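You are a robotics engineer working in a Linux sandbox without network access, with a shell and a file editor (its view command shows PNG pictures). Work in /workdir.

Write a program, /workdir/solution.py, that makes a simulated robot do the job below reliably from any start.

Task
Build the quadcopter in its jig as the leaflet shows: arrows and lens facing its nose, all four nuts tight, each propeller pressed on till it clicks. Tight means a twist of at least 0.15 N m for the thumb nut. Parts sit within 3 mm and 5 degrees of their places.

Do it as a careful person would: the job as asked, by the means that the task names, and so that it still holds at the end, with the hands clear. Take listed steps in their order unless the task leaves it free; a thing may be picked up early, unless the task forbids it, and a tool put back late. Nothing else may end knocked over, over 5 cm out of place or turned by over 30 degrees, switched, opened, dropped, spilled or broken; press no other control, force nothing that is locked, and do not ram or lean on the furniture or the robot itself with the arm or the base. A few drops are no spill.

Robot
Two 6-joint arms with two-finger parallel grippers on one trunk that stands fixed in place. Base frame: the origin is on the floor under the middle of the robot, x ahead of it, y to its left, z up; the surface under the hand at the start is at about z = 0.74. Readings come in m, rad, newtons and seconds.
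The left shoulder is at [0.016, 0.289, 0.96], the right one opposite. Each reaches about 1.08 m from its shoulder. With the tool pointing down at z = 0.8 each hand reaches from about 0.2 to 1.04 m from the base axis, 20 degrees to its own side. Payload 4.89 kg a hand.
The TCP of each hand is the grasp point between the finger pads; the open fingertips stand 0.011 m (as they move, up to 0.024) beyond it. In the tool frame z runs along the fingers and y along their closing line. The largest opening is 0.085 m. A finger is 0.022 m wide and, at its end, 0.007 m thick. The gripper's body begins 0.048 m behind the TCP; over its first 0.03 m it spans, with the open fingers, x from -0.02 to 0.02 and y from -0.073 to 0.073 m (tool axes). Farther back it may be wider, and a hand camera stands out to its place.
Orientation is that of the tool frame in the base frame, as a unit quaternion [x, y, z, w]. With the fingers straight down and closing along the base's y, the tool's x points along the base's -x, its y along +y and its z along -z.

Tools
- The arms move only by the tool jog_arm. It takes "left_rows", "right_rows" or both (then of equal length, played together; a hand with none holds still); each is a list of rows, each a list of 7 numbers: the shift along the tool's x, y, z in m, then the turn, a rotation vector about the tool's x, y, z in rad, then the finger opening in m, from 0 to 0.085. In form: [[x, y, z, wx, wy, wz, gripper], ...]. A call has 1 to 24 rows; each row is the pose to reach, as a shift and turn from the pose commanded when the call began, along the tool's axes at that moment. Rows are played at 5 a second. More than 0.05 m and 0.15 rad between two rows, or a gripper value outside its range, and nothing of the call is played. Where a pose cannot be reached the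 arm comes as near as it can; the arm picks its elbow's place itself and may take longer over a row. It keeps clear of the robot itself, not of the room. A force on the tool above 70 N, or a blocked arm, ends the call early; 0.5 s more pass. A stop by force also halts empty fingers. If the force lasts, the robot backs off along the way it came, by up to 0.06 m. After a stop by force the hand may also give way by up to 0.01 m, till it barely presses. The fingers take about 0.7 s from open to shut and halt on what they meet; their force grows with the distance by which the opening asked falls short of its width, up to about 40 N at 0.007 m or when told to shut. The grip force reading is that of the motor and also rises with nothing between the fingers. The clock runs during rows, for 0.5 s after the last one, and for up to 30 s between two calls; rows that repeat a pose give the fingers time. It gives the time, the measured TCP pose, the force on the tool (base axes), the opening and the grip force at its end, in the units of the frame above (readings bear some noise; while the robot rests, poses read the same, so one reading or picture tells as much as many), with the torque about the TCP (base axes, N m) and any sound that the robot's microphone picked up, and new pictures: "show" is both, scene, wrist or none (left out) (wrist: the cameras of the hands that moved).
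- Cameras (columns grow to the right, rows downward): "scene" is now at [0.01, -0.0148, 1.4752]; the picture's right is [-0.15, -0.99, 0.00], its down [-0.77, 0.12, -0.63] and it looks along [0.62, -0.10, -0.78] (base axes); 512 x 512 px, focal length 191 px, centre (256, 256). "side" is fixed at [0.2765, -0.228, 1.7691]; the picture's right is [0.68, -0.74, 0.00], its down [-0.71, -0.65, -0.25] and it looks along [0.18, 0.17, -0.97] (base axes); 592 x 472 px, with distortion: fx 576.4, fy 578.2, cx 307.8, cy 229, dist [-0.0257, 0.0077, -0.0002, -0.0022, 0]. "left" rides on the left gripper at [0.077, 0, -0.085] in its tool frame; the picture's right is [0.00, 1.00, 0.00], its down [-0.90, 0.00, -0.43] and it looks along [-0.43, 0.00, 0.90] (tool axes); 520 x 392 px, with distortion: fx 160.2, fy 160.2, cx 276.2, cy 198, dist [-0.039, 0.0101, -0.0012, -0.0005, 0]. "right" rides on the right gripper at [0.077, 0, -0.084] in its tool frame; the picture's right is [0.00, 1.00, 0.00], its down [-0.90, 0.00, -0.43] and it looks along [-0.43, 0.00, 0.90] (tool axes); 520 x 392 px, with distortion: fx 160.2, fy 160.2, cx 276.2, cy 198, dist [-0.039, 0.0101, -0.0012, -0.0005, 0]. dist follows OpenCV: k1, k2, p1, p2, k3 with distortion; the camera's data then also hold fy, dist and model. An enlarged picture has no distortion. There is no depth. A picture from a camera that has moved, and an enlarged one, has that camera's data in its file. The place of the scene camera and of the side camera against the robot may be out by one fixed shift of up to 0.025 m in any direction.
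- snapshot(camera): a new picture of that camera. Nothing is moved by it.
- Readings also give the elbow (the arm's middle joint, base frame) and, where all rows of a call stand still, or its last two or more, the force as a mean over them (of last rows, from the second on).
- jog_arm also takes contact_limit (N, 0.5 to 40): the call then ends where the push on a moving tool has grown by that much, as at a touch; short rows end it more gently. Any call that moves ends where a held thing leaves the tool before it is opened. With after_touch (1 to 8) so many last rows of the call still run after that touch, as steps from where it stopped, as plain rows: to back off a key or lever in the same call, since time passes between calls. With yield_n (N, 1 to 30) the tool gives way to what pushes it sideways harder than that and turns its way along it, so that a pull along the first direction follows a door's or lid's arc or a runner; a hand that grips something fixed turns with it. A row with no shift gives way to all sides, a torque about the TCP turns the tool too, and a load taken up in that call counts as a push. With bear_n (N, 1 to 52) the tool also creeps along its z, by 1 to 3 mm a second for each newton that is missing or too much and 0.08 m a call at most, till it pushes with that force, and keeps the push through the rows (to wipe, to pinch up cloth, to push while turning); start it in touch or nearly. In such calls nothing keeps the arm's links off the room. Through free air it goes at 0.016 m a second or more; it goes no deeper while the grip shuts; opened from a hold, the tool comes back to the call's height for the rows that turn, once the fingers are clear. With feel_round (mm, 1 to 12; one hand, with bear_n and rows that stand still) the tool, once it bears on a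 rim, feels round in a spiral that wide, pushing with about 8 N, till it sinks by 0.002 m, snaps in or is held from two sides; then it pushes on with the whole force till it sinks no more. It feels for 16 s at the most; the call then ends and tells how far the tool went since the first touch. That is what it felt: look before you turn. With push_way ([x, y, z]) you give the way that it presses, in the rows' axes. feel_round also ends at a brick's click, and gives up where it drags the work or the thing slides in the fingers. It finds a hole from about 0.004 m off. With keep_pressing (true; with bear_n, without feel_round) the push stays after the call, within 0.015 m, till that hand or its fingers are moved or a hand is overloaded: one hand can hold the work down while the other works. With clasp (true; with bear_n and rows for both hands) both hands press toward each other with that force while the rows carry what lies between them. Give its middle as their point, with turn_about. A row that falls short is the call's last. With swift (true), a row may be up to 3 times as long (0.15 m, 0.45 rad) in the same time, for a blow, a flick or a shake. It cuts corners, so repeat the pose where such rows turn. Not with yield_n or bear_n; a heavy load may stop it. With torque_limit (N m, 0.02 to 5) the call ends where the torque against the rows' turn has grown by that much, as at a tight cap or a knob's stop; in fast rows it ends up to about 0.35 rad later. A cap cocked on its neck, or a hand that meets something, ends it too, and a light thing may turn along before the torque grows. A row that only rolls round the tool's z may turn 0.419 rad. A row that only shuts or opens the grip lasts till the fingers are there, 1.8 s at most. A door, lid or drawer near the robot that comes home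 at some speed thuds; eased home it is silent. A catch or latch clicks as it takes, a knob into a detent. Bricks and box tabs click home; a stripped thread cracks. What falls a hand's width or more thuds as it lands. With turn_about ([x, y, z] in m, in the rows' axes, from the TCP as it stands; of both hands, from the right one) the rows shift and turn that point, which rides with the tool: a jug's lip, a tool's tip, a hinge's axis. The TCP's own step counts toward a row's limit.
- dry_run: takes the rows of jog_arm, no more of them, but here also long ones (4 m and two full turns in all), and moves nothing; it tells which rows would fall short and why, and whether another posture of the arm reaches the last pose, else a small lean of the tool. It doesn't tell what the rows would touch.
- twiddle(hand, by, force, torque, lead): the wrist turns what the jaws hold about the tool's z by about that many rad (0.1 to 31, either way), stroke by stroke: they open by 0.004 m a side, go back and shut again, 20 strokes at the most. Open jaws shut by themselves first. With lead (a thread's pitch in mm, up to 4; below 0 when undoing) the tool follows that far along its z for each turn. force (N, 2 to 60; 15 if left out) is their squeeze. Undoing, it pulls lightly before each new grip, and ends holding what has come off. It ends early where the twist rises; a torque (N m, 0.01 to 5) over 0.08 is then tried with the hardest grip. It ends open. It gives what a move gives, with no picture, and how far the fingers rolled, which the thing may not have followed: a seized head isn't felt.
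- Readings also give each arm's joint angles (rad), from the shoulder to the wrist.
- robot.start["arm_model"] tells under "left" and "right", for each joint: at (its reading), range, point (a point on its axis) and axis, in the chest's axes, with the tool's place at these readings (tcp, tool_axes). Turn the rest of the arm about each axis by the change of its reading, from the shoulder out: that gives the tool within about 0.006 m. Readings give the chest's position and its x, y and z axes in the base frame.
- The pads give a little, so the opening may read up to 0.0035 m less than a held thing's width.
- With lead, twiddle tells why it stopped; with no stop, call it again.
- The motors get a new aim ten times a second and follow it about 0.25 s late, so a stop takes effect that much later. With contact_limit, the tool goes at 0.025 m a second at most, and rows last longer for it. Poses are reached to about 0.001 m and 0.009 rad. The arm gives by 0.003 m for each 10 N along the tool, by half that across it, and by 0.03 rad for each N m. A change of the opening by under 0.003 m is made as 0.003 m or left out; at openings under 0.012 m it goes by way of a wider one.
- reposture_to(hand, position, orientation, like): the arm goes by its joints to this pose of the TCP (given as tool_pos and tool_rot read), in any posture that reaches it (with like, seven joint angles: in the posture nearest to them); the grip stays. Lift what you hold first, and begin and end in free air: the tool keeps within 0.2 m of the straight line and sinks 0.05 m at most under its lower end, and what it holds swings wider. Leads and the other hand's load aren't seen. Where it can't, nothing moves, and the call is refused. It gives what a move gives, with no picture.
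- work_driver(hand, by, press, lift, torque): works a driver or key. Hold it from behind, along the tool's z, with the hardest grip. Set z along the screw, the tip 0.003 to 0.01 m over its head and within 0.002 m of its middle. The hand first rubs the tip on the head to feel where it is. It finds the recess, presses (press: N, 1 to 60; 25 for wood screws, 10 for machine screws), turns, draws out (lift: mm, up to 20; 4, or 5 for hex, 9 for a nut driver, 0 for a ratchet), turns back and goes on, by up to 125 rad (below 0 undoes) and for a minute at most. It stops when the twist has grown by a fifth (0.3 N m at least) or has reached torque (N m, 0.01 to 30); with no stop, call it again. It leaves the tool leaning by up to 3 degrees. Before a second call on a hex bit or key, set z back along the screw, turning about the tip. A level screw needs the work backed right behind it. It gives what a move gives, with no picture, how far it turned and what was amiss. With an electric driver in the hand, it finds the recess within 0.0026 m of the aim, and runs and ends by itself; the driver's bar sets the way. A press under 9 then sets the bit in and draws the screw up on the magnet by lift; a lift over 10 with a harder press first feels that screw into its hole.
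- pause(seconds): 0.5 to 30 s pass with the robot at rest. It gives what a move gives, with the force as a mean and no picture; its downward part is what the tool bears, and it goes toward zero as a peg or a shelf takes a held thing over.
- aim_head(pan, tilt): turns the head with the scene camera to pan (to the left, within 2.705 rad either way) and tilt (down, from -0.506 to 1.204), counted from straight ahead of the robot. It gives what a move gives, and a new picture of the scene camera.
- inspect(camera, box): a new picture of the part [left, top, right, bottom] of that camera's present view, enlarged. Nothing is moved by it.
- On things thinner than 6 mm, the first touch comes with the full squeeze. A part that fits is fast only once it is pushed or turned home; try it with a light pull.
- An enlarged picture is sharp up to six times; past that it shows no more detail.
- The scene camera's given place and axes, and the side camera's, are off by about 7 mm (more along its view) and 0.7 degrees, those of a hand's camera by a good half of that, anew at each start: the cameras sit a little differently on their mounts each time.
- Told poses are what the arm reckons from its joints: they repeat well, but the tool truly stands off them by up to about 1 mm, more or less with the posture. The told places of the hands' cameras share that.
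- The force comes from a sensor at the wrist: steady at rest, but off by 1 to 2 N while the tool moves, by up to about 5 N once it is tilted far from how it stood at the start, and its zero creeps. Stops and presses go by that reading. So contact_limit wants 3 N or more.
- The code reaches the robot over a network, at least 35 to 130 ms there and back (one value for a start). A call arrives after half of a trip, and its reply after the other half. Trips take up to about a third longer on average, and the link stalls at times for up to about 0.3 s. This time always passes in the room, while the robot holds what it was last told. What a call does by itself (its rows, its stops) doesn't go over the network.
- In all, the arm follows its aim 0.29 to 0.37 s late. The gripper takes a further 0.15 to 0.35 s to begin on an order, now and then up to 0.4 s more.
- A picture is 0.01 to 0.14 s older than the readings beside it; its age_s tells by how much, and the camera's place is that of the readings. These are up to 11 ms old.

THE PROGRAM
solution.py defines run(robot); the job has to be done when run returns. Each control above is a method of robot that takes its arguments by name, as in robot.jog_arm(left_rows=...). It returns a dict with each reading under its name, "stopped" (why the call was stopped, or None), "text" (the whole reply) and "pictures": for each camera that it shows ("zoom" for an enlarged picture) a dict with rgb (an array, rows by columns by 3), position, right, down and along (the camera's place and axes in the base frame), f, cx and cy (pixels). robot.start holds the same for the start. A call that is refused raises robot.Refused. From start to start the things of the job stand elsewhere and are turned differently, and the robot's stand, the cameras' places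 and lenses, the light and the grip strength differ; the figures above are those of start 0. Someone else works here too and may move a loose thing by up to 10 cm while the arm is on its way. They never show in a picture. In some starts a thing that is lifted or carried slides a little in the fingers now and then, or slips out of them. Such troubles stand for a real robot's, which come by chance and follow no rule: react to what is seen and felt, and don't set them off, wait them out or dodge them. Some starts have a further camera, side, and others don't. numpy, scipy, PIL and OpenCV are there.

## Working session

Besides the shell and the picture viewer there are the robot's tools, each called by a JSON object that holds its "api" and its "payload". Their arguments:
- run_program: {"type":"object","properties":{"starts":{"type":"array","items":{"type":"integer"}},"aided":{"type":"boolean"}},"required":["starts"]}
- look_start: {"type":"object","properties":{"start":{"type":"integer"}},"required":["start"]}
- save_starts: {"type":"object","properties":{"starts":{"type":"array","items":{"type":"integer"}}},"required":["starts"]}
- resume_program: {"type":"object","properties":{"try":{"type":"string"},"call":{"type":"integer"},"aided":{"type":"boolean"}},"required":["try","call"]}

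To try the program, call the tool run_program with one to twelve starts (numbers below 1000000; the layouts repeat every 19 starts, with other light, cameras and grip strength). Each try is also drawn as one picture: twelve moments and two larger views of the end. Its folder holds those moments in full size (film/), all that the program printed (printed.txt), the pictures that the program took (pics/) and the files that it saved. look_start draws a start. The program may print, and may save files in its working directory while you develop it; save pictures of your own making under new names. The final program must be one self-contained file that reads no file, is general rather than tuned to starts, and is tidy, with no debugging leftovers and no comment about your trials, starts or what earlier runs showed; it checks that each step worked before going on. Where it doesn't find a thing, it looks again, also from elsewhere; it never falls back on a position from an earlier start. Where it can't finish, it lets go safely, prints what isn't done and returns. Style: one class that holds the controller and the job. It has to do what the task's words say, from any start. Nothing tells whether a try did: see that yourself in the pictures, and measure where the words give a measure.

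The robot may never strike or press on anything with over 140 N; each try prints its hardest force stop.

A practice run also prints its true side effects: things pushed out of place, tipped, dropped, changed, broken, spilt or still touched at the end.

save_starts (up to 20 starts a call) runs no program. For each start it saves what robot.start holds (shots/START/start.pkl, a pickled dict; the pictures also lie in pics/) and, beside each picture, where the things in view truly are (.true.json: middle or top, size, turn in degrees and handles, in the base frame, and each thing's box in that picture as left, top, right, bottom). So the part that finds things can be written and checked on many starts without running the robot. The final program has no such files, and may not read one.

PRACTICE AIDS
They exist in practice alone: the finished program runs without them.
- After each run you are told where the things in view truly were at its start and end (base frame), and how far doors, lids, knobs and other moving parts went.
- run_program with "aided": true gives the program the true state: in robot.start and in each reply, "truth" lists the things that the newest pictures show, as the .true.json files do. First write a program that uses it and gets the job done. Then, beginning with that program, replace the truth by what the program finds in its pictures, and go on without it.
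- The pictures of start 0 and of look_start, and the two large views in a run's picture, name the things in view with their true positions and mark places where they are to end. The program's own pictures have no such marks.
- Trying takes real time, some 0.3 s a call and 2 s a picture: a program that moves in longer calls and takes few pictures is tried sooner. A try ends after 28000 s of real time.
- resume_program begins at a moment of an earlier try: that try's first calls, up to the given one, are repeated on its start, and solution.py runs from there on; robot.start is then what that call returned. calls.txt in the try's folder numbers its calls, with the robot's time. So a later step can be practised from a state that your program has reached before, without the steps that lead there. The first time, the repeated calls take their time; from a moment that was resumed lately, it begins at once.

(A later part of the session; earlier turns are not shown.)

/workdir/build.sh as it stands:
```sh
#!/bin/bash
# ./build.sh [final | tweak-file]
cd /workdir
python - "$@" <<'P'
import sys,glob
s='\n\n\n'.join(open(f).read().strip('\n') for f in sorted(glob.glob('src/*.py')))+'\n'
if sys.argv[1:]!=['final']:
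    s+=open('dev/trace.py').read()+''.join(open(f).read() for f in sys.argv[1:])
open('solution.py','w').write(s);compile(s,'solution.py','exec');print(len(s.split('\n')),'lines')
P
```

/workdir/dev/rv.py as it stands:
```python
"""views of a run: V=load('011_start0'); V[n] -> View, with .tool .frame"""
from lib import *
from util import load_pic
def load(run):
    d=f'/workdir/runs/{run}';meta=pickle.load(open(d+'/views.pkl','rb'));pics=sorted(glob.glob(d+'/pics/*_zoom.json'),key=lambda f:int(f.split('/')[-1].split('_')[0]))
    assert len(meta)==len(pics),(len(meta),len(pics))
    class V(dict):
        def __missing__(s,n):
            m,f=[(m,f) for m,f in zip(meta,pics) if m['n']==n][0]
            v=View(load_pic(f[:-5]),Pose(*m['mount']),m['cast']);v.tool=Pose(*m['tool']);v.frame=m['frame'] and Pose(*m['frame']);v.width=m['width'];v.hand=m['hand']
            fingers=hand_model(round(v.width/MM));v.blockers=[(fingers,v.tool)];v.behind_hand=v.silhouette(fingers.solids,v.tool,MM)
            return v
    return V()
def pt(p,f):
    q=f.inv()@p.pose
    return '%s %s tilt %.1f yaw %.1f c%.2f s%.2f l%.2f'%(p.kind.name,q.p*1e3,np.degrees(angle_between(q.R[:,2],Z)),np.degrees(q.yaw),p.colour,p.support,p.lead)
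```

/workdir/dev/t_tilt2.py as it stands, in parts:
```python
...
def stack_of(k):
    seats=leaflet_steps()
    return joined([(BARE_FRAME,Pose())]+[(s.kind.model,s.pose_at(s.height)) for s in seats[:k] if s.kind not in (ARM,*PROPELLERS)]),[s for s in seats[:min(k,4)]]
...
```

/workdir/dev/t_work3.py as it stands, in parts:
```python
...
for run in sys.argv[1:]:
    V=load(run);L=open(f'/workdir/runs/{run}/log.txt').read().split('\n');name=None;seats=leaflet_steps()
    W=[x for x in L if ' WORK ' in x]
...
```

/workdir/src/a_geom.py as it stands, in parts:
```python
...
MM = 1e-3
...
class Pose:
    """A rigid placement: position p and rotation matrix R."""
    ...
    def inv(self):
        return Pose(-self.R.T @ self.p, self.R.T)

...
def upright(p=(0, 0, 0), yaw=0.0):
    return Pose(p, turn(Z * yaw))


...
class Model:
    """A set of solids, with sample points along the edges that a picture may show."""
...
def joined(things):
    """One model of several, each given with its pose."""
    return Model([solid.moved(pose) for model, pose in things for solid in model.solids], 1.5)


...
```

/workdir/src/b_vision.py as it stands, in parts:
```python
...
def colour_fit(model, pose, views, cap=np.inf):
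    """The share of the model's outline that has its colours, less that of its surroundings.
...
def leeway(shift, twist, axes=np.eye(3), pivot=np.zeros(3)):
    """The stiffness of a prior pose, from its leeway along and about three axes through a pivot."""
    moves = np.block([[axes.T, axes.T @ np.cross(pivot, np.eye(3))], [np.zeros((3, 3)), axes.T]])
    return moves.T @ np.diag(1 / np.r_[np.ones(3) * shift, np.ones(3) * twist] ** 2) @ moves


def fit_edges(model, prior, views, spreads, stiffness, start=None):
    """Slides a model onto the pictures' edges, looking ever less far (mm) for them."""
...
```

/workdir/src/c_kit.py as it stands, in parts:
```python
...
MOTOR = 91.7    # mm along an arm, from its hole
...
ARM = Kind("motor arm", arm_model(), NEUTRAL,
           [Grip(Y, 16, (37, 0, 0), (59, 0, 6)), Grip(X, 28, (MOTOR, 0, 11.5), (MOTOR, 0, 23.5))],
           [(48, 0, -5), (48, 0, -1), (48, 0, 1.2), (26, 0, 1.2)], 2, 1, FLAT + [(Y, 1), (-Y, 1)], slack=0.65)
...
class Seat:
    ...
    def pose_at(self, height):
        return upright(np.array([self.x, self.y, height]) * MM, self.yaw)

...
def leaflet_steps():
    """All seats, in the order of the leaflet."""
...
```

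```bash
cd /workdir; for r in runs/023_start*; do echo -n "${r: -3}: "; grep -E "PINCH|PUSH|WORK" $r/log.txt | awk '/PINCH/{printf "p "} /PUSH/{printf "P "} /WORK/{gsub(/[][]/," "); if ($5>1.8||$5<-1.8||$6>1.8||$6<-1.8) printf "(%s %s %s) ",$2,$5,$6}'; awk '/ == /{c=($0 ~ /camera/)} c&&/lowered/{printf "%s ", $5}' $r/log.txt; echo -n " | nuts tight: "; grep -c "torque asked for" $r/log.txt | tr '\n' ' '; echo -n "snaps: "; grep -c "snap" $r/log.txt | tr '\n' ' '; echo -n "doubts: "; grep "examine DOUBT" $r/log.txt | awk '{printf "%s,", $5}'; echo; done; grep -h "torque asked" runs/023_start271/log.txt | head -2 | cut -c1-330; grep -h -B7 -A3 "not gripped squarely" runs/023_start273/log.txt runs/023_start277/log.txt | grep -v "settle\|WORK" | cut -c8-170
```

```text
271: p -0.7  | nuts tight: 4 snaps: 4 doubts: 
272: p p -1.4  | nuts tight: 4 snaps: 4 doubts: 
273: p 6.9 5.9 -1.7  | nuts tight: 4 snaps: 4 doubts: 
274: (c328 0.3 -3.8) P p p p p p 6.1 -3.1  | nuts tight: 4 snaps: 4 doubts: 
275: p p p p p -1.4  | nuts tight: 4 snaps: 4 doubts: motor,
276: p p -0.8  | nuts tight: 4 snaps: 4 doubts: 
277: p p 7.1 -1.6  | nuts tight: 4 snaps: 4 doubts: 
281: p p p -1.0  | nuts tight: 4 snaps: 4 doubts: 
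283: p p p p 7.3 -2.5  | nuts tight: 4 snaps: 4 doubts: 
284: p p -1.1  | nuts tight: 4 snaps: 4 doubts: motor,
285: -1.7  | nuts tight: 4 snaps: 4 doubts: 
297: p -1.5  | nuts tight: 4 snaps: 4 doubts: 
 823.3 c444     # twiddle {'by': 31, 'force': 20, 'torque': 0.24, 'lead': 0.8} fingers rolled: 3.526|strokes: 4|stopped: the twist at the wrist rose to the torque asked for tip z 38.9 F[-0.2  0.2  0.3] w29.6 g0
1019.8 c471     # twiddle {'by': 31, 'force': 20, 'torque': 0.24, 'lead': 0.8} fingers rolled: 4.416|strokes: 4|stopped: the twist at the wrist rose to the torque asked for tip z 40.8 F[0.2 0.6 0.1] w29.6 g0
c575    chose left thumb nut [-42.6 139.3 -16.6] tilt 0.0 yaw 0.1 c0.95 s0.68 l0.07
c578    reloc 1 thumb nut [-43.1 138.9 -12.8] tilt 0.0 yaw 0.1 c0.99 s0.84 l0.32
c580    plan cost 0.5 fit w19 open 28 tilt 0 head 0.00 tip [0. 0. 4.] -> [-27.0 -27.0 34.0] tilt 0.0 yaw 0.0 tilt 0 head -0.00
c582    reloc 2 thumb nut [-43.1 138.9 -14.3] tilt 0.0 yaw 0.1 c0.99 s0.79 l0.22
c583    plan cost 0.5 fit w19 open 28 tilt 0 head 0.00 tip [0. 0. 4.] -> [-27.0 -27.0 34.0] tilt 0.0 yaw 0.0 tilt 0 head -0.00
c590  !! SETBACK in grip : the thumb nut was not gripped squarely
c590  RECOVER; last located thumb nut [-43.1 138.9 -14.3] tilt 0.0 yaw 0.1 c0.99 s0.79 l0.22
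c595    identify [-93.3 152.4  -5.3] thumb nut [-93.4 151.8 -13.0] tilt 0.0 yaw 0.1 c0.95 s0.75 l0.23
c595  == rear right nut

c228    chose right flight controller [143.3 -144.1 -14.0] tilt 0.1 yaw -153.8 c0.83 s0.48 l0.14
c232    reloc 1 flight controller [142.6 -145.6 -13.5] tilt 0.0 yaw -154.2 c0.90 s0.79 l0.15
c234    plan cost 3.0 fit w20 open 29 tilt 0 head 0.45 tip [0.  0.  9.5] -> [0.0 -0.0 8.7] tilt 0.0 yaw -0.0 tilt 0 head 3.14
c236    reloc 2 flight controller [142.5 -145.5 -13.4] tilt 0.0 yaw -154.2 c0.86 s0.74 l0.15
c237    plan cost 3.0 fit w20 open 29 tilt 0 head 0.45 tip [0.  0.  9.5] -> [0.0 -0.0 8.7] tilt 0.0 yaw -0.0 tilt 0 head 3.14
c245  !! SETBACK in grip : the flight controller was not gripped squarely
c245  RECOVER; last located flight controller [142.5 -145.5 -13.4] tilt 0.0 yaw -154.2 c0.86 s0.74 l0.15
c250    identify [  91.8 -208.    -5.5] flight controller [92.0 -208.3 -13.4] tilt 0.0 yaw -162.6 c0.87 s0.50 l0.14
c250  == flight controller
```

```bash
cd /workdir; ./build.sh final && python dev/lint.py && cp solution.py old/final_023.py; cp -r src old/src_023; ./build.sh
```

```text
2142 lines
unused def run
2142 lines; >120: 0 >130: 0 max 120
2248 lines
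```

{"api": "run_program", "payload": {"starts": [298,299,300,301,302,303,304,305,306,307,308,309]}}

```text
start 298: the program ran to its end; ended at 1700 s after 710 calls; force stops 0; side effects: none; picture: runs/024_start298/film.png
truly, at the start (base frame, m): motor arm middle [0.402, 0.131, 0.778], turned -90.0 degrees; spacer sleeve middle [0.537, 0.048, 0.766], turned 159.0 degrees; motor arm middle [0.454, 0.131, 0.778], turned -90.0 degrees; spacer sleeve middle [0.684, 0.182, 0.752], turned 28.0 degrees; motor arm middle [0.506, 0.131, 0.778], turned -90.0 degrees; spacer sleeve middle [0.68, -0.023, 0.752], turned 6.0 degrees; motor arm middle [0.558, 0.131, 0.778], turned -90.0 degrees; spacer sleeve middle [0.679, -0.09, 0.752], turned 135.0 degrees; speed controller middle [0.476, -0.223, 0.761], turned 59.0 degrees; flight controller middle [0.67, -0.165, 0.76], turned -133.0 degrees; flight camera middle [0.591, 0.019, 0.767], turned 12.0 degrees; top plate middle [0.605, -0.4, 0.767], turned -90.0 degrees; thumb nut middle [0.589, -0.248, 0.761], turned 156.0 degrees; push-on propeller middle [0.392, -0.376, 0.77], turned -90.0 degrees; thumb nut middle [0.342, -0.265, 0.747], turned 144.0 degrees; push-on propeller middle [0.432, -0.376, 0.77], turned -90.0 degrees
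truly, at the end (base frame, m): motor arm middle [0.448, -0.059, 0.784], turned 136.0 degrees; spacer sleeve middle [0.537, -0.093, 0.786], turned 161.0 degrees; motor arm middle [0.449, -0.182, 0.784], turned -134.0 degrees; spacer sleeve middle [0.483, -0.093, 0.786], turned -5.0 degrees; motor arm middle [0.572, -0.182, 0.784], turned -45.0 degrees; spacer sleeve middle [0.483, -0.147, 0.786], turned 7.0 degrees; motor arm middle [0.573, -0.058, 0.784], turned 45.0 degrees; spacer sleeve middle [0.537, -0.147, 0.786], turned 106.0 degrees; speed controller middle [0.51, -0.12, 0.774], turned -90.0 degrees; flight controller middle [0.51, -0.12, 0.784], turned -90.0 degrees; flight camera middle [0.571, -0.12, 0.78], turned -90.0 degrees; top plate middle [0.51, -0.12, 0.804], turned -90.0 degrees; thumb nut middle [0.537, -0.147, 0.808], turned 73.0 degrees; push-on propeller middle [0.418, -0.029, 0.802], turned -46.0 degrees; thumb nut middle [0.483, -0.093, 0.808], turned 104.0 degrees; push-on propeller middle [0.419, -0.213, 0.802], turned 44.0 degrees
The quadcopter is built.

start 299: the program ran to its end; ended at 1712 s after 733 calls; force stops 0; side effects: none; picture: runs/024_start299/film.png
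truly, at the start (base frame, m): motor arm middle [0.352, 0.281, 0.778], turned -90.0 degrees; spacer sleeve middle [0.582, 0.362, 0.766], turned -153.0 degrees; motor arm middle [0.404, 0.281, 0.778], turned -90.0 degrees; spacer sleeve middle [0.541, 0.152, 0.766], turned 111.0 degrees; motor arm middle [0.456, 0.281, 0.778], turned -90.0 degrees; spacer sleeve middle [0.628, 0.337, 0.746], turned -88.0 degrees; motor arm middle [0.508, 0.281, 0.778], turned -90.0 degrees; spacer sleeve middle [0.604, 0.261, 0.766], turned 94.0 degrees; speed controller middle [0.433, 0.126, 0.761], turned -136.0 degrees; flight controller middle [0.639, -0.22, 0.752], turned 68.0 degrees; flight camera middle [0.585, -0.024, 0.767], turned -15.0 degrees; top plate middle [0.555, -0.25, 0.767], turned -90.0 degrees; thumb nut middle [0.279, -0.089, 0.747], turned -30.0 degrees; push-on propeller middle [0.342, -0.226, 0.77], turned -90.0 degrees; thumb nut middle [0.498, -0.137, 0.761], turned 129.0 degrees; push-on propeller middle [0.382, -0.226, 0.77], turned -90.0 degrees
truly, at the end (base frame, m): motor arm middle [0.398, 0.092, 0.784], turned 136.0 degrees; spacer sleeve middle [0.433, 0.058, 0.786], turned -167.0 degrees; motor arm middle [0.399, -0.032, 0.784], turned -134.0 degrees; spacer sleeve middle [0.487, 0.058, 0.786], turned 111.0 degrees; motor arm middle [0.521, 0.093, 0.784], turned 46.0 degrees; spacer sleeve middle [0.433, 0.003, 0.786], turned -82.0 degrees; motor arm middle [0.522, -0.031, 0.784], turned -45.0 degrees; spacer sleeve middle [0.487, 0.003, 0.786], turned 98.0 degrees; speed controller middle [0.46, 0.031, 0.774], turned -90.0 degrees; flight controller middle [0.46, 0.03, 0.784], turned -90.0 degrees; flight camera middle [0.52, 0.03,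 0.78], turned -90.0 degrees; top plate middle [0.46, 0.031, 0.804], turned -90.0 degrees; thumb nut middle [0.487, 0.003, 0.808], turned -52.0 degrees; push-on propeller middle [0.367, 0.121, 0.802], turned -44.0 degrees; thumb nut middle [0.487, 0.057, 0.808], turned 94.0 degrees; push-on propeller middle [0.37, -0.063, 0.802], turned -135.0 degrees
The quadcopter is built.

start 300: the program ran to its end; ended at 1748 s after 744 calls; force stops 0; side effects: none; picture: runs/024_start300/film.png
truly, at the start (base frame, m): motor arm middle [0.402, 0.281, 0.778], turned -90.0 degrees; spacer sleeve middle [0.47, 0.199, 0.766], turned -141.0 degrees; motor arm middle [0.454, 0.281, 0.778], turned -90.0 degrees; spacer sleeve middle [0.68, 0.337, 0.746], turned 96.0 degrees; motor arm middle [0.506, 0.281, 0.778], turned -90.0 degrees; spacer sleeve middle [0.687, -0.042, 0.752], turned -70.0 degrees; motor arm middle [0.558, 0.281, 0.778], turned -90.0 degrees; spacer sleeve middle [0.664, 0.172, 0.766], turned 148.0 degrees; speed controller middle [0.578, -0.34, 0.755], turned 23.0 degrees; flight controller middle [0.663, -0.093, 0.757], turned -9.0 degrees; flight camera middle [0.614, -0.109, 0.767], turned -78.0 degrees; top plate middle [0.605, -0.25, 0.767], turned -90.0 degrees; thumb nut middle [0.335, 0.279, 0.747], turned 178.0 degrees; push-on propeller middle [0.392, -0.226, 0.77], turned -90.0 degrees; thumb nut middle [0.356, 0.21, 0.761], turned -177.0 degrees; push-on propeller middle [0.432, -0.226, 0.77], turned -90.0 degrees
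truly, at the end (base frame, m): motor arm middle [0.448, 0.092, 0.784], turned 135.0 degrees; spacer sleeve middle [0.536, 0.003, 0.786], turned -126.0 degrees; motor arm middle [0.449, -0.032, 0.784], turned -135.0 degrees; spacer sleeve middle [0.483, 0.057, 0.786], turned 17.0 degrees; motor arm middle [0.572, 0.091, 0.784], turned 45.0 degrees; spacer sleeve middle [0.537, 0.057, 0.786], turned -56.0 degrees; motor arm middle [0.572, -0.032, 0.784], turned -44.0 degrees; spacer sleeve middle [0.483, 0.003, 0.786], turned 164.0 degrees; speed controller middle [0.51, 0.03, 0.774], turned -90.0 degrees; flight controller middle [0.51, 0.03, 0.784], turned -90.0 degrees; flight camera middle [0.57, 0.03, 0.78], turned -90.0 degrees; top plate middle [0.51, 0.03, 0.804], turned -90.0 degrees; thumb nut middle [0.483, 0.057, 0.808], turned 122.0 degrees; push-on propeller middle [0.418, 0.122, 0.802], turned -44.0 degrees; thumb nut middle [0.483, 0.003, 0.808], turned 147.0 degrees; push-on propeller middle [0.419, -0.062, 0.802], turned -136.0 degrees
The quadcopter is built.

start 301: the program ran to its end; ended at 1819 s after 788 calls; force stops 0; side effects: none; picture: runs/024_start301/film.png
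truly, at the start (base frame, m): motor arm middle [0.302, 0.231, 0.778], turned -90.0 degrees; spacer sleeve middle [0.421, 0.352, 0.752], turned -169.0 degrees; motor arm middle [0.354, 0.231, 0.778], turned -90.0 degrees; spacer sleeve middle [0.542, 0.081, 0.766], turned 173.0 degrees; motor arm middle [0.406, 0.231, 0.778], turned -90.0 degrees; spacer sleeve middle [0.591, 0.166, 0.752], turned 106.0 degrees; motor arm middle [0.458, 0.231, 0.778], turned -90.0 degrees; spacer sleeve middle [0.493, 0.046, 0.766], turned 15.0 degrees; speed controller middle [0.346, -0.148, 0.761], turned -153.0 degrees; flight controller middle [0.566, -0.155, 0.757], turned 112.0 degrees; flight camera middle [0.521, -0.091, 0.767], turned -104.0 degrees; top plate middle [0.505, -0.3, 0.767], turned -90.0 degrees; thumb nut middle [0.313, 0.096, 0.761], turned 142.0 degrees; push-on propeller middle [0.292, -0.276, 0.77], turned -90.0 degrees; thumb nut middle [0.227, 0.027, 0.747], turned 112.0 degrees; push-on propeller middle [0.332, -0.276, 0.77], turned -90.0 degrees
truly, at the end (base frame, m): motor arm middle [0.348, 0.042, 0.784], turned 135.0 degrees; spacer sleeve middle [0.383, 0.008, 0.786], turned 80.0 degrees; motor arm middle [0.349, -0.082, 0.784], turned -134.0 degrees; spacer sleeve middle [0.436, -0.047, 0.786], turned 157.0 degrees; motor arm middle [0.472, -0.082, 0.784], turned -44.0 degrees; spacer sleeve middle [0.382, -0.047, 0.786], turned 144.0 degrees; motor arm middle [0.472, 0.041, 0.784], turned 45.0 degrees; spacer sleeve middle [0.437, 0.007, 0.786], turned -9.0 degrees; speed controller middle [0.41, -0.02, 0.774], turned -90.0 degrees; flight controller middle [0.41, -0.02, 0.784], turned -90.0 degrees; flight camera middle [0.47, -0.02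, 0.78], turned -90.0 degrees; top plate middle [0.41, -0.02, 0.804], turned -90.0 degrees; thumb nut middle [0.383, 0.007, 0.808], turned 133.0 degrees; push-on propeller middle [0.318, 0.072, 0.802], turned -45.0 degrees; thumb nut middle [0.383, -0.047, 0.808], turned 86.0 degrees; push-on propeller middle [0.319, -0.112, 0.802], turned -136.0 degrees
Setback: the thumb nut is no longer where it was
The quadcopter is built.

start 302: the program ran to its end; ended at 2117 s after 976 calls; force stops 0; side effects: none; picture: runs/024_start302/film.png
truly, at the start (base frame, m): motor arm middle [0.352, 0.331, 0.778], turned -90.0 degrees; spacer sleeve middle [0.609, 0.412, 0.766], turned -108.0 degrees; motor arm middle [0.404, 0.331, 0.778], turned -90.0 degrees; spacer sleeve middle [0.632, 0.142, 0.746], turned -89.0 degrees; motor arm middle [0.456, 0.331, 0.778], turned -90.0 degrees; spacer sleeve middle [0.597, 0.217, 0.766], turned -12.0 degrees; motor arm middle [0.508, 0.331, 0.778], turned -90.0 degrees; spacer sleeve middle [0.671, 0.324, 0.752], turned 13.0 degrees; speed controller middle [0.489, -0.046, 0.761], turned -153.0 degrees; flight controller middle [0.613, 0.074, 0.756], turned 87.0 degrees; flight camera middle [0.67, -0.048, 0.753], turned -56.0 degrees; top plate middle [0.555, -0.2, 0.767], turned -90.0 degrees; thumb nut middle [0.288, 0.17, 0.747], turned -118.0 degrees; push-on propeller middle [0.342, -0.176, 0.77], turned -90.0 degrees; thumb nut middle [0.294, -0.082, 0.747], turned -138.0 degrees; push-on propeller middle [0.382, -0.176, 0.77], turned -90.0 degrees
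truly, at the end (base frame, m): motor arm middle [0.399, 0.142, 0.784], turned 135.0 degrees; spacer sleeve middle [0.434, 0.108, 0.786], turned -139.0 degrees; motor arm middle [0.399, 0.019, 0.784], turned -135.0 degrees; spacer sleeve middle [0.487, 0.107, 0.786], turned 103.0 degrees; motor arm middle [0.523, 0.019, 0.784], turned -45.0 degrees; spacer sleeve middle [0.488, 0.053, 0.786], turned -11.0 degrees; motor arm middle [0.522, 0.143, 0.784], turned 46.0 degrees; spacer sleeve middle [0.433, 0.053, 0.786], turned 28.0 degrees; speed controller middle [0.46, 0.08, 0.774], turned -90.0 degrees; flight controller middle [0.46, 0.08, 0.784], turned -90.0 degrees; flight camera middle [0.521, 0.08, 0.78], turned -90.0 degrees; top plate middle [0.461, 0.08, 0.804], turned -90.0 degrees; thumb nut middle [0.434, 0.107, 0.808], turned -156.0 degrees; push-on propeller middle [0.369, 0.172, 0.802], turned -45.0 degrees; thumb nut middle [0.487, 0.053, 0.808], turned -178.0 degrees; push-on propeller middle [0.369, -0.012, 0.802], turned -136.0 degrees
The quadcopter is built.

start 303: the program ran to its end; ended at 1933 s after 872 calls; force stops 0; side effects: none; picture: runs/024_start303/film.png
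truly, at the start (base frame, m): motor arm middle [0.352, 0.231, 0.778], turned -90.0 degrees; spacer sleeve middle [0.557, 0.338, 0.752], turned -32.0 degrees; motor arm middle [0.404, 0.231, 0.778], turned -90.0 degrees; spacer sleeve middle [0.63, 0.092, 0.752], turned -130.0 degrees; motor arm middle [0.456, 0.231, 0.778], turned -90.0 degrees; spacer sleeve middle [0.575, 0.055, 0.766], turned 136.0 degrees; motor arm middle [0.508, 0.231, 0.778], turned -90.0 degrees; spacer sleeve middle [0.623, 0.054, 0.752], turned -16.0 degrees; speed controller middle [0.331, -0.033, 0.761], turned -29.0 degrees; flight controller middle [0.562, 0.111, 0.762], turned -74.0 degrees; flight camera middle [0.637, -0.027, 0.752], turned -135.0 degrees; top plate middle [0.555, -0.3, 0.767], turned -90.0 degrees; thumb nut middle [0.293, -0.289, 0.747], turned 121.0 degrees; push-on propeller middle [0.342, -0.276, 0.77], turned -90.0 degrees; thumb nut middle [0.386, -0.129, 0.761], turned -143.0 degrees; push-on propeller middle [0.382, -0.276, 0.77], turned -90.0 degrees
truly, at the end (base frame, m): motor arm middle [0.398, -0.081, 0.784], turned -136.0 degrees; spacer sleeve middle [0.433, 0.007, 0.786], turned -52.0 degrees; motor arm middle [0.398, 0.042, 0.784], turned 136.0 degrees; spacer sleeve middle [0.433, -0.046, 0.786], turned -101.0 degrees; motor arm middle [0.522, -0.082, 0.784], turned -45.0 degrees; spacer sleeve middle [0.488, 0.007, 0.786], turned 176.0 degrees; motor arm middle [0.522, 0.042, 0.784], turned 46.0 degrees; spacer sleeve middle [0.487, -0.047, 0.786], turned -16.0 degrees; speed controller middle [0.461, -0.02, 0.774], turned -91.0 degrees; flight controller middle [0.46, -0.02, 0.784], turned -91.0 degrees; flight camera middle [0.52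, -0.021, 0.78], turned -91.0 degrees; top plate middle [0.46, -0.019, 0.804], turned -91.0 degrees; thumb nut middle [0.434, 0.008, 0.808], turned 91.0 degrees; push-on propeller middle [0.368, 0.072, 0.802], turned -45.0 degrees; thumb nut middle [0.487, -0.047, 0.808], turned -178.0 degrees; push-on propeller middle [0.368, -0.11, 0.802], turned -135.0 degrees
Setback: the motor arm slipped out of the fingers
The quadcopter is built.

start 304: the program ran to its end; ended at 1874 s after 809 calls; force stops 0; side effects: none; picture: runs/024_start304/film.png
truly, at the start (base frame, m): motor arm middle [0.402, 0.131, 0.778], turned -90.0 degrees; spacer sleeve middle [0.494, -0.04, 0.766], turned 149.0 degrees; motor arm middle [0.454, 0.131, 0.778], turned -90.0 degrees; spacer sleeve middle [0.694, 0.16, 0.752], turned -63.0 degrees; motor arm middle [0.506, 0.131, 0.778], turned -90.0 degrees; spacer sleeve middle [0.685, 0.001, 0.752], turned -56.0 degrees; motor arm middle [0.558, 0.131, 0.778], turned -90.0 degrees; spacer sleeve middle [0.683, 0.072, 0.752], turned 150.0 degrees; speed controller middle [0.407, -0.262, 0.761], turned -73.0 degrees; flight controller middle [0.634, -0.19, 0.762], turned 38.0 degrees; flight camera middle [0.689, -0.388, 0.753], turned 52.0 degrees; top plate middle [0.605, -0.4, 0.767], turned -90.0 degrees; thumb nut middle [0.336, -0.241, 0.747], turned -122.0 degrees; push-on propeller middle [0.392, -0.376, 0.77], turned -90.0 degrees; thumb nut middle [0.471, 0.039, 0.761], turned -77.0 degrees; push-on propeller middle [0.432, -0.376, 0.77], turned -90.0 degrees
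truly, at the end (base frame, m): motor arm middle [0.448, -0.058, 0.784], turned 136.0 degrees; spacer sleeve middle [0.538, -0.093, 0.786], turned 130.0 degrees; motor arm middle [0.448, -0.181, 0.784], turned -136.0 degrees; spacer sleeve middle [0.483, -0.092, 0.786], turned -62.0 degrees; motor arm middle [0.573, -0.181, 0.784], turned -44.0 degrees; spacer sleeve middle [0.537, -0.147, 0.786], turned -101.0 degrees; motor arm middle [0.572, -0.059, 0.784], turned 45.0 degrees; spacer sleeve middle [0.484, -0.147, 0.786], turned -173.0 degrees; speed controller middle [0.51, -0.12, 0.774], turned -90.0 degrees; flight controller middle [0.51, -0.12, 0.784], turned -90.0 degrees; flight camera middle [0.57, -0.12, 0.78], turned -90.0 degrees; top plate middle [0.51, -0.12, 0.804], turned -90.0 degrees; thumb nut middle [0.483, -0.147, 0.808], turned -156.0 degrees; push-on propeller middle [0.418, -0.029, 0.802], turned -45.0 degrees; thumb nut middle [0.483, -0.093, 0.808], turned -129.0 degrees; push-on propeller middle [0.418, -0.211, 0.802], turned 44.0 degrees
Setback: the speed controller was not gripped squarely
The quadcopter is built.

start 305: the program ran to its end; ended at 2112 s after 915 calls; force stops 0; side effects: none; picture: runs/024_start305/film.png
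truly, at the start (base frame, m): motor arm middle [0.352, 0.231, 0.778], turned -90.0 degrees; spacer sleeve middle [0.292, 0.239, 0.752], turned 44.0 degrees; motor arm middle [0.404, 0.231, 0.778], turned -90.0 degrees; spacer sleeve middle [0.59, 0.144, 0.766], turned -21.0 degrees; motor arm middle [0.456, 0.231, 0.778], turned -90.0 degrees; spacer sleeve middle [0.553, -0.012, 0.766], turned -45.0 degrees; motor arm middle [0.508, 0.231, 0.778], turned -90.0 degrees; spacer sleeve middle [0.605, -0.141, 0.766], turned -69.0 degrees; speed controller middle [0.531, -0.395, 0.754], turned -138.0 degrees; flight controller middle [0.607, -0.074, 0.762], turned -77.0 degrees; flight camera middle [0.672, 0.056, 0.753], turned -58.0 degrees; top plate middle [0.555, -0.3, 0.767], turned -90.0 degrees; thumb nut middle [0.29, -0.279, 0.75], turned -89.0 degrees; push-on propeller middle [0.342, -0.276, 0.77], turned -90.0 degrees; thumb nut middle [0.379, 0.031, 0.761], turned 135.0 degrees; push-on propeller middle [0.382, -0.276, 0.77], turned -90.0 degrees
truly, at the end (base frame, m): motor arm middle [0.398, 0.042, 0.784], turned 136.0 degrees; spacer sleeve middle [0.433, 0.008, 0.786], turned 36.0 degrees; motor arm middle [0.399, -0.081, 0.784], turned -134.0 degrees; spacer sleeve middle [0.433, -0.046, 0.786], turned 5.0 degrees; motor arm middle [0.523, 0.042, 0.784], turned 44.0 degrees; spacer sleeve middle [0.487, 0.008, 0.786], turned -50.0 degrees; motor arm middle [0.522, -0.082, 0.784], turned -46.0 degrees; spacer sleeve middle [0.487, -0.047, 0.786], turned -83.0 degrees; speed controller middle [0.46, -0.019, 0.774], turned -90.0 degrees; flight controller middle [0.46, -0.019, 0.784], turned -90.0 degrees; flight camera middle [0.521, -0.02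, 0.78], turned -90.0 degrees; top plate middle [0.46, -0.019, 0.804], turned -90.0 degrees; thumb nut middle [0.487, -0.047, 0.808], turned -136.0 degrees; push-on propeller middle [0.368, 0.071, 0.802], turned -45.0 degrees; thumb nut middle [0.433, -0.046, 0.808], turned 66.0 degrees; push-on propeller middle [0.369, -0.112, 0.802], turned -135.0 degrees
Setback: the sleeve is no longer where it was
The quadcopter is built.

start 306: the program ran to its end; ended at 1739 s after 786 calls; force stops 0; side effects: none; picture: runs/024_start306/film.png
truly, at the start (base frame, m): motor arm middle [0.402, 0.281, 0.778], turned -90.0 degrees; spacer sleeve middle [0.587, 0.404, 0.752], turned -112.0 degrees; motor arm middle [0.454, 0.281, 0.778], turned -90.0 degrees; spacer sleeve middle [0.685, 0.268, 0.752], turned -88.0 degrees; motor arm middle [0.506, 0.281, 0.778], turned -90.0 degrees; spacer sleeve middle [0.676, 0.031, 0.752], turned 56.0 degrees; motor arm middle [0.558, 0.281, 0.778], turned -90.0 degrees; spacer sleeve middle [0.66, 0.192, 0.766], turned -152.0 degrees; speed controller middle [0.567, -0.066, 0.761], turned -146.0 degrees; flight controller middle [0.676, -0.115, 0.756], turned 140.0 degrees; flight camera middle [0.624, 0.065, 0.767], turned 75.0 degrees; top plate middle [0.605, -0.25, 0.767], turned -90.0 degrees; thumb nut middle [0.357, 0.336, 0.761], turned 150.0 degrees; push-on propeller middle [0.392, -0.226, 0.77], turned -90.0 degrees; thumb nut middle [0.339, -0.09, 0.747], turned 75.0 degrees; push-on propeller middle [0.432, -0.226, 0.77], turned -90.0 degrees
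truly, at the end (base frame, m): motor arm middle [0.448, 0.092, 0.784], turned 136.0 degrees; spacer sleeve middle [0.483, 0.057, 0.786], turned -143.0 degrees; motor arm middle [0.448, -0.032, 0.784], turned -135.0 degrees; spacer sleeve middle [0.538, 0.004, 0.786], turned -115.0 degrees; motor arm middle [0.572, -0.032, 0.784], turned -45.0 degrees; spacer sleeve middle [0.538, 0.058, 0.786], turned 88.0 degrees; motor arm middle [0.572, 0.092, 0.784], turned 45.0 degrees; spacer sleeve middle [0.483, 0.003, 0.786], turned -125.0 degrees; speed controller middle [0.511, 0.031, 0.774], turned -90.0 degrees; flight controller middle [0.51, 0.031, 0.784], turned -90.0 degrees; flight camera middle [0.571, 0.031, 0.78], turned -90.0 degrees; top plate middle [0.51, 0.031, 0.804], turned -90.0 degrees; thumb nut middle [0.483, 0.058, 0.808], turned 105.0 degrees; push-on propeller middle [0.418, 0.121, 0.802], turned -45.0 degrees; thumb nut middle [0.537, 0.004, 0.808], turned 40.0 degrees; push-on propeller middle [0.419, -0.062, 0.802], turned -136.0 degrees
Setback: the top plate slipped out of the fingers
The quadcopter is built.

start 307: the program ran to its end; ended at 2101 s after 921 calls; force stops 0; side effects: none; picture: runs/024_start307/film.png
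truly, at the start (base frame, m): motor arm middle [0.402, 0.181, 0.778], turned -90.0 degrees; spacer sleeve middle [0.563, 0.287, 0.752], turned -28.0 degrees; motor arm middle [0.454, 0.181, 0.778], turned -90.0 degrees; spacer sleeve middle [0.683, 0.201, 0.746], turned -97.0 degrees; motor arm middle [0.506, 0.181, 0.778], turned -90.0 degrees; spacer sleeve middle [0.6, -0.109, 0.766], turned -83.0 degrees; motor arm middle [0.558, 0.181, 0.778], turned -90.0 degrees; spacer sleeve middle [0.674, -0.173, 0.752], turned 62.0 degrees; speed controller middle [0.582, -0.27, 0.761], turned -92.0 degrees; flight controller middle [0.697, -0.356, 0.748], turned -119.0 degrees; flight camera middle [0.604, 0.059, 0.767], turned -153.0 degrees; top plate middle [0.605, -0.35, 0.767], turned -90.0 degrees; thumb nut middle [0.437, -0.181, 0.761], turned 73.0 degrees; push-on propeller middle [0.392, -0.326, 0.77], turned -90.0 degrees; thumb nut middle [0.372, -0.176, 0.761], turned -38.0 degrees; push-on propeller middle [0.432, -0.326, 0.77], turned -90.0 degrees
truly, at the end (base frame, m): motor arm middle [0.448, -0.008, 0.784], turned 135.0 degrees; spacer sleeve middle [0.537, -0.043, 0.786], turned 2.0 degrees; motor arm middle [0.449, -0.131, 0.784], turned -134.0 degrees; spacer sleeve middle [0.483, -0.042, 0.786], turned 53.0 degrees; motor arm middle [0.572, -0.132, 0.784], turned -45.0 degrees; spacer sleeve middle [0.537, -0.097, 0.786], turned -93.0 degrees; motor arm middle [0.572, -0.008, 0.784], turned 45.0 degrees; spacer sleeve middle [0.482, -0.096, 0.786], turned 53.0 degrees; speed controller middle [0.51, -0.07, 0.774], turned -91.0 degrees; flight controller middle [0.51, -0.07, 0.784], turned -91.0 degrees; flight camera middle [0.57, -0.07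, 0.78], turned -91.0 degrees; top plate middle [0.51, -0.069, 0.804], turned -91.0 degrees; thumb nut middle [0.537, -0.097, 0.808], turned 58.0 degrees; push-on propeller middle [0.418, 0.022, 0.802], turned -45.0 degrees; thumb nut middle [0.483, -0.042, 0.808], turned -81.0 degrees; push-on propeller middle [0.419, -0.162, 0.802], turned -136.0 degrees
Setback: the speed controller was not gripped squarely
The quadcopter is built.

start 308: the program ran to its end; ended at 1897 s after 829 calls; force stops 0; side effects: none; picture: runs/024_start308/film.png
truly, at the start (base frame, m): motor arm middle [0.352, 0.131, 0.778], turned -90.0 degrees; spacer sleeve middle [0.602, 0.248, 0.752], turned -26.0 degrees; motor arm middle [0.404, 0.131, 0.778], turned -90.0 degrees; spacer sleeve middle [0.611, -0.021, 0.766], turned 175.0 degrees; motor arm middle [0.456, 0.131, 0.778], turned -90.0 degrees; spacer sleeve middle [0.573, 0.003, 0.766], turned -142.0 degrees; motor arm middle [0.508, 0.131, 0.778], turned -90.0 degrees; spacer sleeve middle [0.63, -0.258, 0.752], turned 17.0 degrees; speed controller middle [0.5, -0.255, 0.761], turned 97.0 degrees; flight controller middle [0.613, -0.185, 0.762], turned 130.0 degrees; flight camera middle [0.665, 0.155, 0.753], turned -23.0 degrees; top plate middle [0.555, -0.4, 0.767], turned -90.0 degrees; thumb nut middle [0.379, -0.165, 0.761], turned 36.0 degrees; push-on propeller middle [0.342, -0.376, 0.77], turned -90.0 degrees; thumb nut middle [0.357, 0.002, 0.761], turned 168.0 degrees; push-on propeller middle [0.382, -0.376, 0.77], turned -90.0 degrees
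truly, at the end (base frame, m): motor arm middle [0.399, -0.058, 0.784], turned 135.0 degrees; spacer sleeve middle [0.433, -0.146, 0.786], turned -53.0 degrees; motor arm middle [0.399, -0.181, 0.784], turned -134.0 degrees; spacer sleeve middle [0.488, -0.147, 0.786], turned 174.0 degrees; motor arm middle [0.523, -0.057, 0.784], turned 45.0 degrees; spacer sleeve middle [0.487, -0.092, 0.786], turned -156.0 degrees; motor arm middle [0.523, -0.182, 0.784], turned -45.0 degrees; spacer sleeve middle [0.433, -0.092, 0.786], turned -4.0 degrees; speed controller middle [0.46, -0.12, 0.774], turned -90.0 degrees; flight controller middle [0.461, -0.12, 0.784], turned -90.0 degrees; flight camera middle [0.521, -0.12, 0.78], turned -90.0 degrees; top plate middle [0.46, -0.12, 0.804], turned -90.0 degrees; thumb nut middle [0.488, -0.147, 0.808], turned -2.0 degrees; push-on propeller middle [0.369, -0.028, 0.802], turned -45.0 degrees; thumb nut middle [0.434, -0.146, 0.808], turned 114.0 degrees; push-on propeller middle [0.37, -0.212, 0.802], turned 45.0 degrees
Setback: the thumb nut is no longer where it was
Setback: the top plate slipped out of the fingers
The quadcopter is built.

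start 309: the program ran to its end; ended at 1733 s after 702 calls; force stops 0; side effects: none; picture: runs/024_start309/film.png
truly, at the start (base frame, m): motor arm middle [0.352, 0.181, 0.778], turned -90.0 degrees; spacer sleeve middle [0.493, 0.006, 0.766], turned -135.0 degrees; motor arm middle [0.404, 0.181, 0.778], turned -90.0 degrees; spacer sleeve middle [0.594, -0.074, 0.766], turned 3.0 degrees; motor arm middle [0.456, 0.181, 0.778], turned -90.0 degrees; spacer sleeve middle [0.624, 0.239, 0.752], turned -112.0 degrees; motor arm middle [0.508, 0.181, 0.778], turned -90.0 degrees; spacer sleeve middle [0.608, 0.024, 0.766], turned -60.0 degrees; speed controller middle [0.507, -0.198, 0.761], turned 155.0 degrees; flight controller middle [0.661, -0.317, 0.748], turned -106.0 degrees; flight camera middle [0.596, -0.178, 0.767], turned -79.0 degrees; top plate middle [0.555, -0.35, 0.767], turned -90.0 degrees; thumb nut middle [0.397, 0.06, 0.761], turned 158.0 degrees; push-on propeller middle [0.342, -0.326, 0.77], turned -90.0 degrees; thumb nut middle [0.366, -0.098, 0.761], turned 100.0 degrees; push-on propeller middle [0.382, -0.326, 0.77], turned -90.0 degrees
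truly, at the end (base frame, m): motor arm middle [0.398, -0.008, 0.784], turned 136.0 degrees; spacer sleeve middle [0.487, -0.042, 0.786], turned -74.0 degrees; motor arm middle [0.399, -0.131, 0.784], turned -134.0 degrees; spacer sleeve middle [0.487, -0.097, 0.786], turned -11.0 degrees; motor arm middle [0.522, -0.132, 0.784], turned -45.0 degrees; spacer sleeve middle [0.433, -0.043, 0.786], turned -111.0 degrees; motor arm middle [0.522, -0.008, 0.784], turned 46.0 degrees; spacer sleeve middle [0.433, -0.097, 0.786], turned -59.0 degrees; speed controller middle [0.46, -0.07, 0.774], turned -90.0 degrees; flight controller middle [0.46, -0.07, 0.784], turned -90.0 degrees; flight camera middle [0.521, -0.07, 0.78], turned -90.0 degrees; top plate middle [0.46, -0.07, 0.804], turned -90.0 degrees; thumb nut middle [0.434, -0.042, 0.808], turned 77.0 degrees; push-on propeller middle [0.368, 0.022, 0.802], turned -45.0 degrees; thumb nut middle [0.487, -0.097, 0.808], turned 32.0 degrees; push-on propeller middle [0.369, -0.162, 0.802], turned -136.0 degrees
The quadcopter is built.
```

```bash
cd /workdir; cd dev; cat > t_final.py <<'E'
"""motor offsets (mm, across the arm) from home and from the frame itself, at chosen stages"""
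from rv import *
from t_tilt2 import stack_of
import re
def measure(v,k):
    home=v.frame;stack,arms=stack_of(k);fingers=v.blockers;v.blockers=fingers+[(ARM.model,home@a.pose_at(0)) for a in arms]
    fr,_=fit_edges(stack,home,[v],(2,1.5,1,.6,.4,.3),leeway([2*MM,2*MM,.1*MM],[.001,.001,.02]));q=home.inv()@fr
    v.blockers=fingers+[(stack,fr)];H=[];F=[];seats=leaflet_steps()
    for i,a in enumerate(arms):
        model=joined([(ARM.model,Pose())]+[(Model(s.kind.model.solids[:2]),upright(np.array([MOTOR,0,s.height])*MM)) for s in seats[16+i:17+i] if k>16+i])
        fits=[fit_edges(model,fr@a.pose_at(0)@upright(yaw=y),[v],(2,1.5,1,.6,.4),leeway([.4*MM,.4*MM,.1*MM],[.001,.001,.04])) for y in (0,-.03,.03)]
        p=max(fits,key=lambda f:f[1]+.25*colour_fit(model,f[0],[v]))[0];m=p(X*MOTOR*MM)
        H.append((home@a.pose_at(0)).inv()(m)[1]*1e3);F.append((fr@a.pose_at(0)).inv()(m)[1]*1e3)
    return q,np.array(H),np.array(F)
for run in sys.argv[1:]:
    V=load(run);L=open(f'/workdir/runs/{run}/log.txt').read().split('\n');seats=leaflet_steps();W=[x for x in L if ' WORK ' in x];at={}
    for l in L:
        if ' == ' in l: name=l.split('== ')[1]
        if ' WORK ' in l: at[[s.name for s in seats].index(name)+(l is W[-1])]=int(l.split()[1][1:])
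    s=run[-3:]
    for k in (12,20):
        q,H,F=measure(V[at[k]],k);s+=' | yaw %4.1f H %s F %s'%(np.degrees(q.yaw),' '.join('%4.1f'%x for x in H),' '.join('%4.1f'%x for x in F))
    print(s,flush=True)
E
(timeout 560 python t_final.py $(cd ../runs; ls -d 023_start*) > /tmp/fa.txt 2>&1 &  timeout 560 python t_final.py $(cd ../runs; ls -d 024_start*) > /tmp/fb.txt 2>&1; wait); cat /tmp/fa.txt /tmp/fb.txt
```

```text
271 | yaw -0.3 H -1.4 -0.6  0.1 -1.3 F -0.4 -0.1  0.3 -0.6 | yaw  0.0 H -0.7  1.1  1.0 -0.8 F -0.7  0.3  1.0 -0.0
272 | yaw -0.3 H  0.3  0.3  0.9  0.1 F  1.0  1.1  1.7  0.9 | yaw -0.7 H -0.0  1.4  0.9  0.2 F  1.7  2.3  2.3  2.4
273 | yaw -0.2 H  0.3  0.8 -0.6 -0.3 F  0.7  1.5  0.1  0.1 | yaw -0.7 H -0.7  0.7 -0.8 -1.3 F  1.1  2.4  0.8  0.4
274 | yaw  0.3 H  0.5  0.2  0.8 -0.5 F -0.2 -0.3 -0.0 -1.4 | yaw -0.2 H  0.8  1.7  1.6  0.4 F  1.7  2.3  1.7  0.8
275 | yaw -0.3 H -0.3 -0.8  0.5 -0.1 F  0.2 -0.2  1.5  0.8 | yaw -0.1 H -1.5 -0.4  0.8 -0.4 F -1.4 -0.5  1.3  0.2
276 | yaw  0.3 H -0.3 -0.3  0.8  0.7 F -0.7 -1.3 -0.1  0.3 | yaw -0.6 H  0.0  0.4  1.0 -0.0 F  1.2  1.3  2.4  1.7
277 | yaw -0.0 H  0.3 -1.0 -0.5  0.1 F  0.8 -0.9 -0.8  0.2 | yaw -0.6 H  0.5 -0.7 -1.1  0.6 F  1.8  0.4  0.1  2.0
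281 | yaw  0.5 H -1.4 -0.7 -0.8 -0.3 F -2.1 -1.2 -2.2 -1.9 | yaw  0.1 H -0.4  1.3  0.7  0.7 F -0.7  0.3  0.3  1.1
283 | yaw  0.5 H -0.6 -0.9 -1.4 -0.7 F -1.6 -2.0 -2.6 -1.9 | yaw -0.2 H  0.3  1.0 -0.9  0.7 F  1.3  1.4 -1.2  1.0
284 | yaw -0.3 H  0.4  0.3 -0.6  0.4 F  1.0  0.8  0.2  1.3 | yaw -0.6 H -0.2  1.6 -0.3  0.3 F  0.6  2.6  1.4  2.0
285 | yaw  0.7 H -0.0 -0.8 -0.7 -0.5 F -1.4 -2.8 -2.6 -1.8 | yaw  0.1 H  0.2  0.7  0.8  0.6 F  0.3  0.1  0.3  0.8
297 | yaw  0.5 H -0.1 -0.2  0.9 -0.3 F -1.5 -1.6  0.1 -1.0 | yaw -0.2 H -0.8  0.2  0.8 -0.2 F -0.3  0.5  1.3  0.5
298 | yaw  0.3 H -0.4 -0.7  0.4  0.2 F -1.5 -1.7 -0.1 -0.2 | yaw  0.0 H -0.4  0.4  1.5  1.4 F -0.2 -0.1  1.1  1.8
299 | yaw  0.3 H -0.2 -0.4  0.8  0.4 F -0.4 -0.7 -0.2 -0.6 | yaw -0.1 H  1.2  1.1  1.1  1.2 F  1.1  0.8  1.7  1.8
300 | yaw  0.3 H -0.4  0.6 -0.1 -0.5 F -1.2 -0.3 -0.6 -1.1 | yaw -0.1 H -0.8  0.8  0.3  0.3 F -0.8  1.5  0.9  0.3
301 | yaw  0.2 H -0.3  0.5  0.8 -0.1 F -0.8  0.2  0.3 -0.8 | yaw -0.4 H -0.7  1.0  0.4 -0.1 F  0.1  1.8  1.6  1.1
302 | yaw  0.2 H -0.3 -0.8 -0.9 -0.7 F -1.2 -1.2 -0.9 -1.1 | yaw -0.1 H  1.1  1.3 -0.1 -0.1 F  1.3  1.0 -0.0  0.7
303 | yaw  0.1 H  0.3 -0.6  0.1  1.1 F -0.5 -0.9  0.3  0.8 | yaw -0.7 H  0.4 -0.4 -1.2 -0.0 F  2.2  0.9  0.2  2.0
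304 | yaw -0.3 H -0.2  1.7 -0.8  0.4 F  0.5  2.1 -0.3  1.3 | yaw -0.1 H -0.9  1.6 -1.2  0.8 F -0.8  1.5 -0.9  1.2
305 | yaw -0.1 H -0.4 -1.0 -0.3  0.4 F  0.1 -1.0 -0.1  1.0 | yaw -0.2 H -0.8 -0.2  0.5  0.4 F -0.3 -0.5  1.0  1.9
306 | yaw -0.3 H -0.1 -0.6  0.2  0.6 F  1.0  0.2  0.5  1.2 | yaw -0.1 H -0.4 -0.2  0.3  0.9 F -0.2 -0.7  0.5  1.7
307 | yaw  0.1 H -1.1 -0.2  0.7 -0.3 F -1.3 -0.7  0.5 -0.3 | yaw -0.5 H -0.7  0.3  0.5 -0.0 F  0.3  1.2  1.7  1.3
308 | yaw  0.6 H -0.6 -0.3  1.4  0.0 F -1.3 -1.8 -0.7 -1.3 | yaw -0.2 H -0.1  1.1  1.2  0.0 F  0.5  0.9  1.3  1.0
309 | yaw  0.4 H -0.4  0.2  1.2  1.3 F -0.8 -1.4 -0.4  0.9 | yaw -0.4 H  0.4  1.5  0.5  0.3 F  1.3  1.5  1.2  1.9
```

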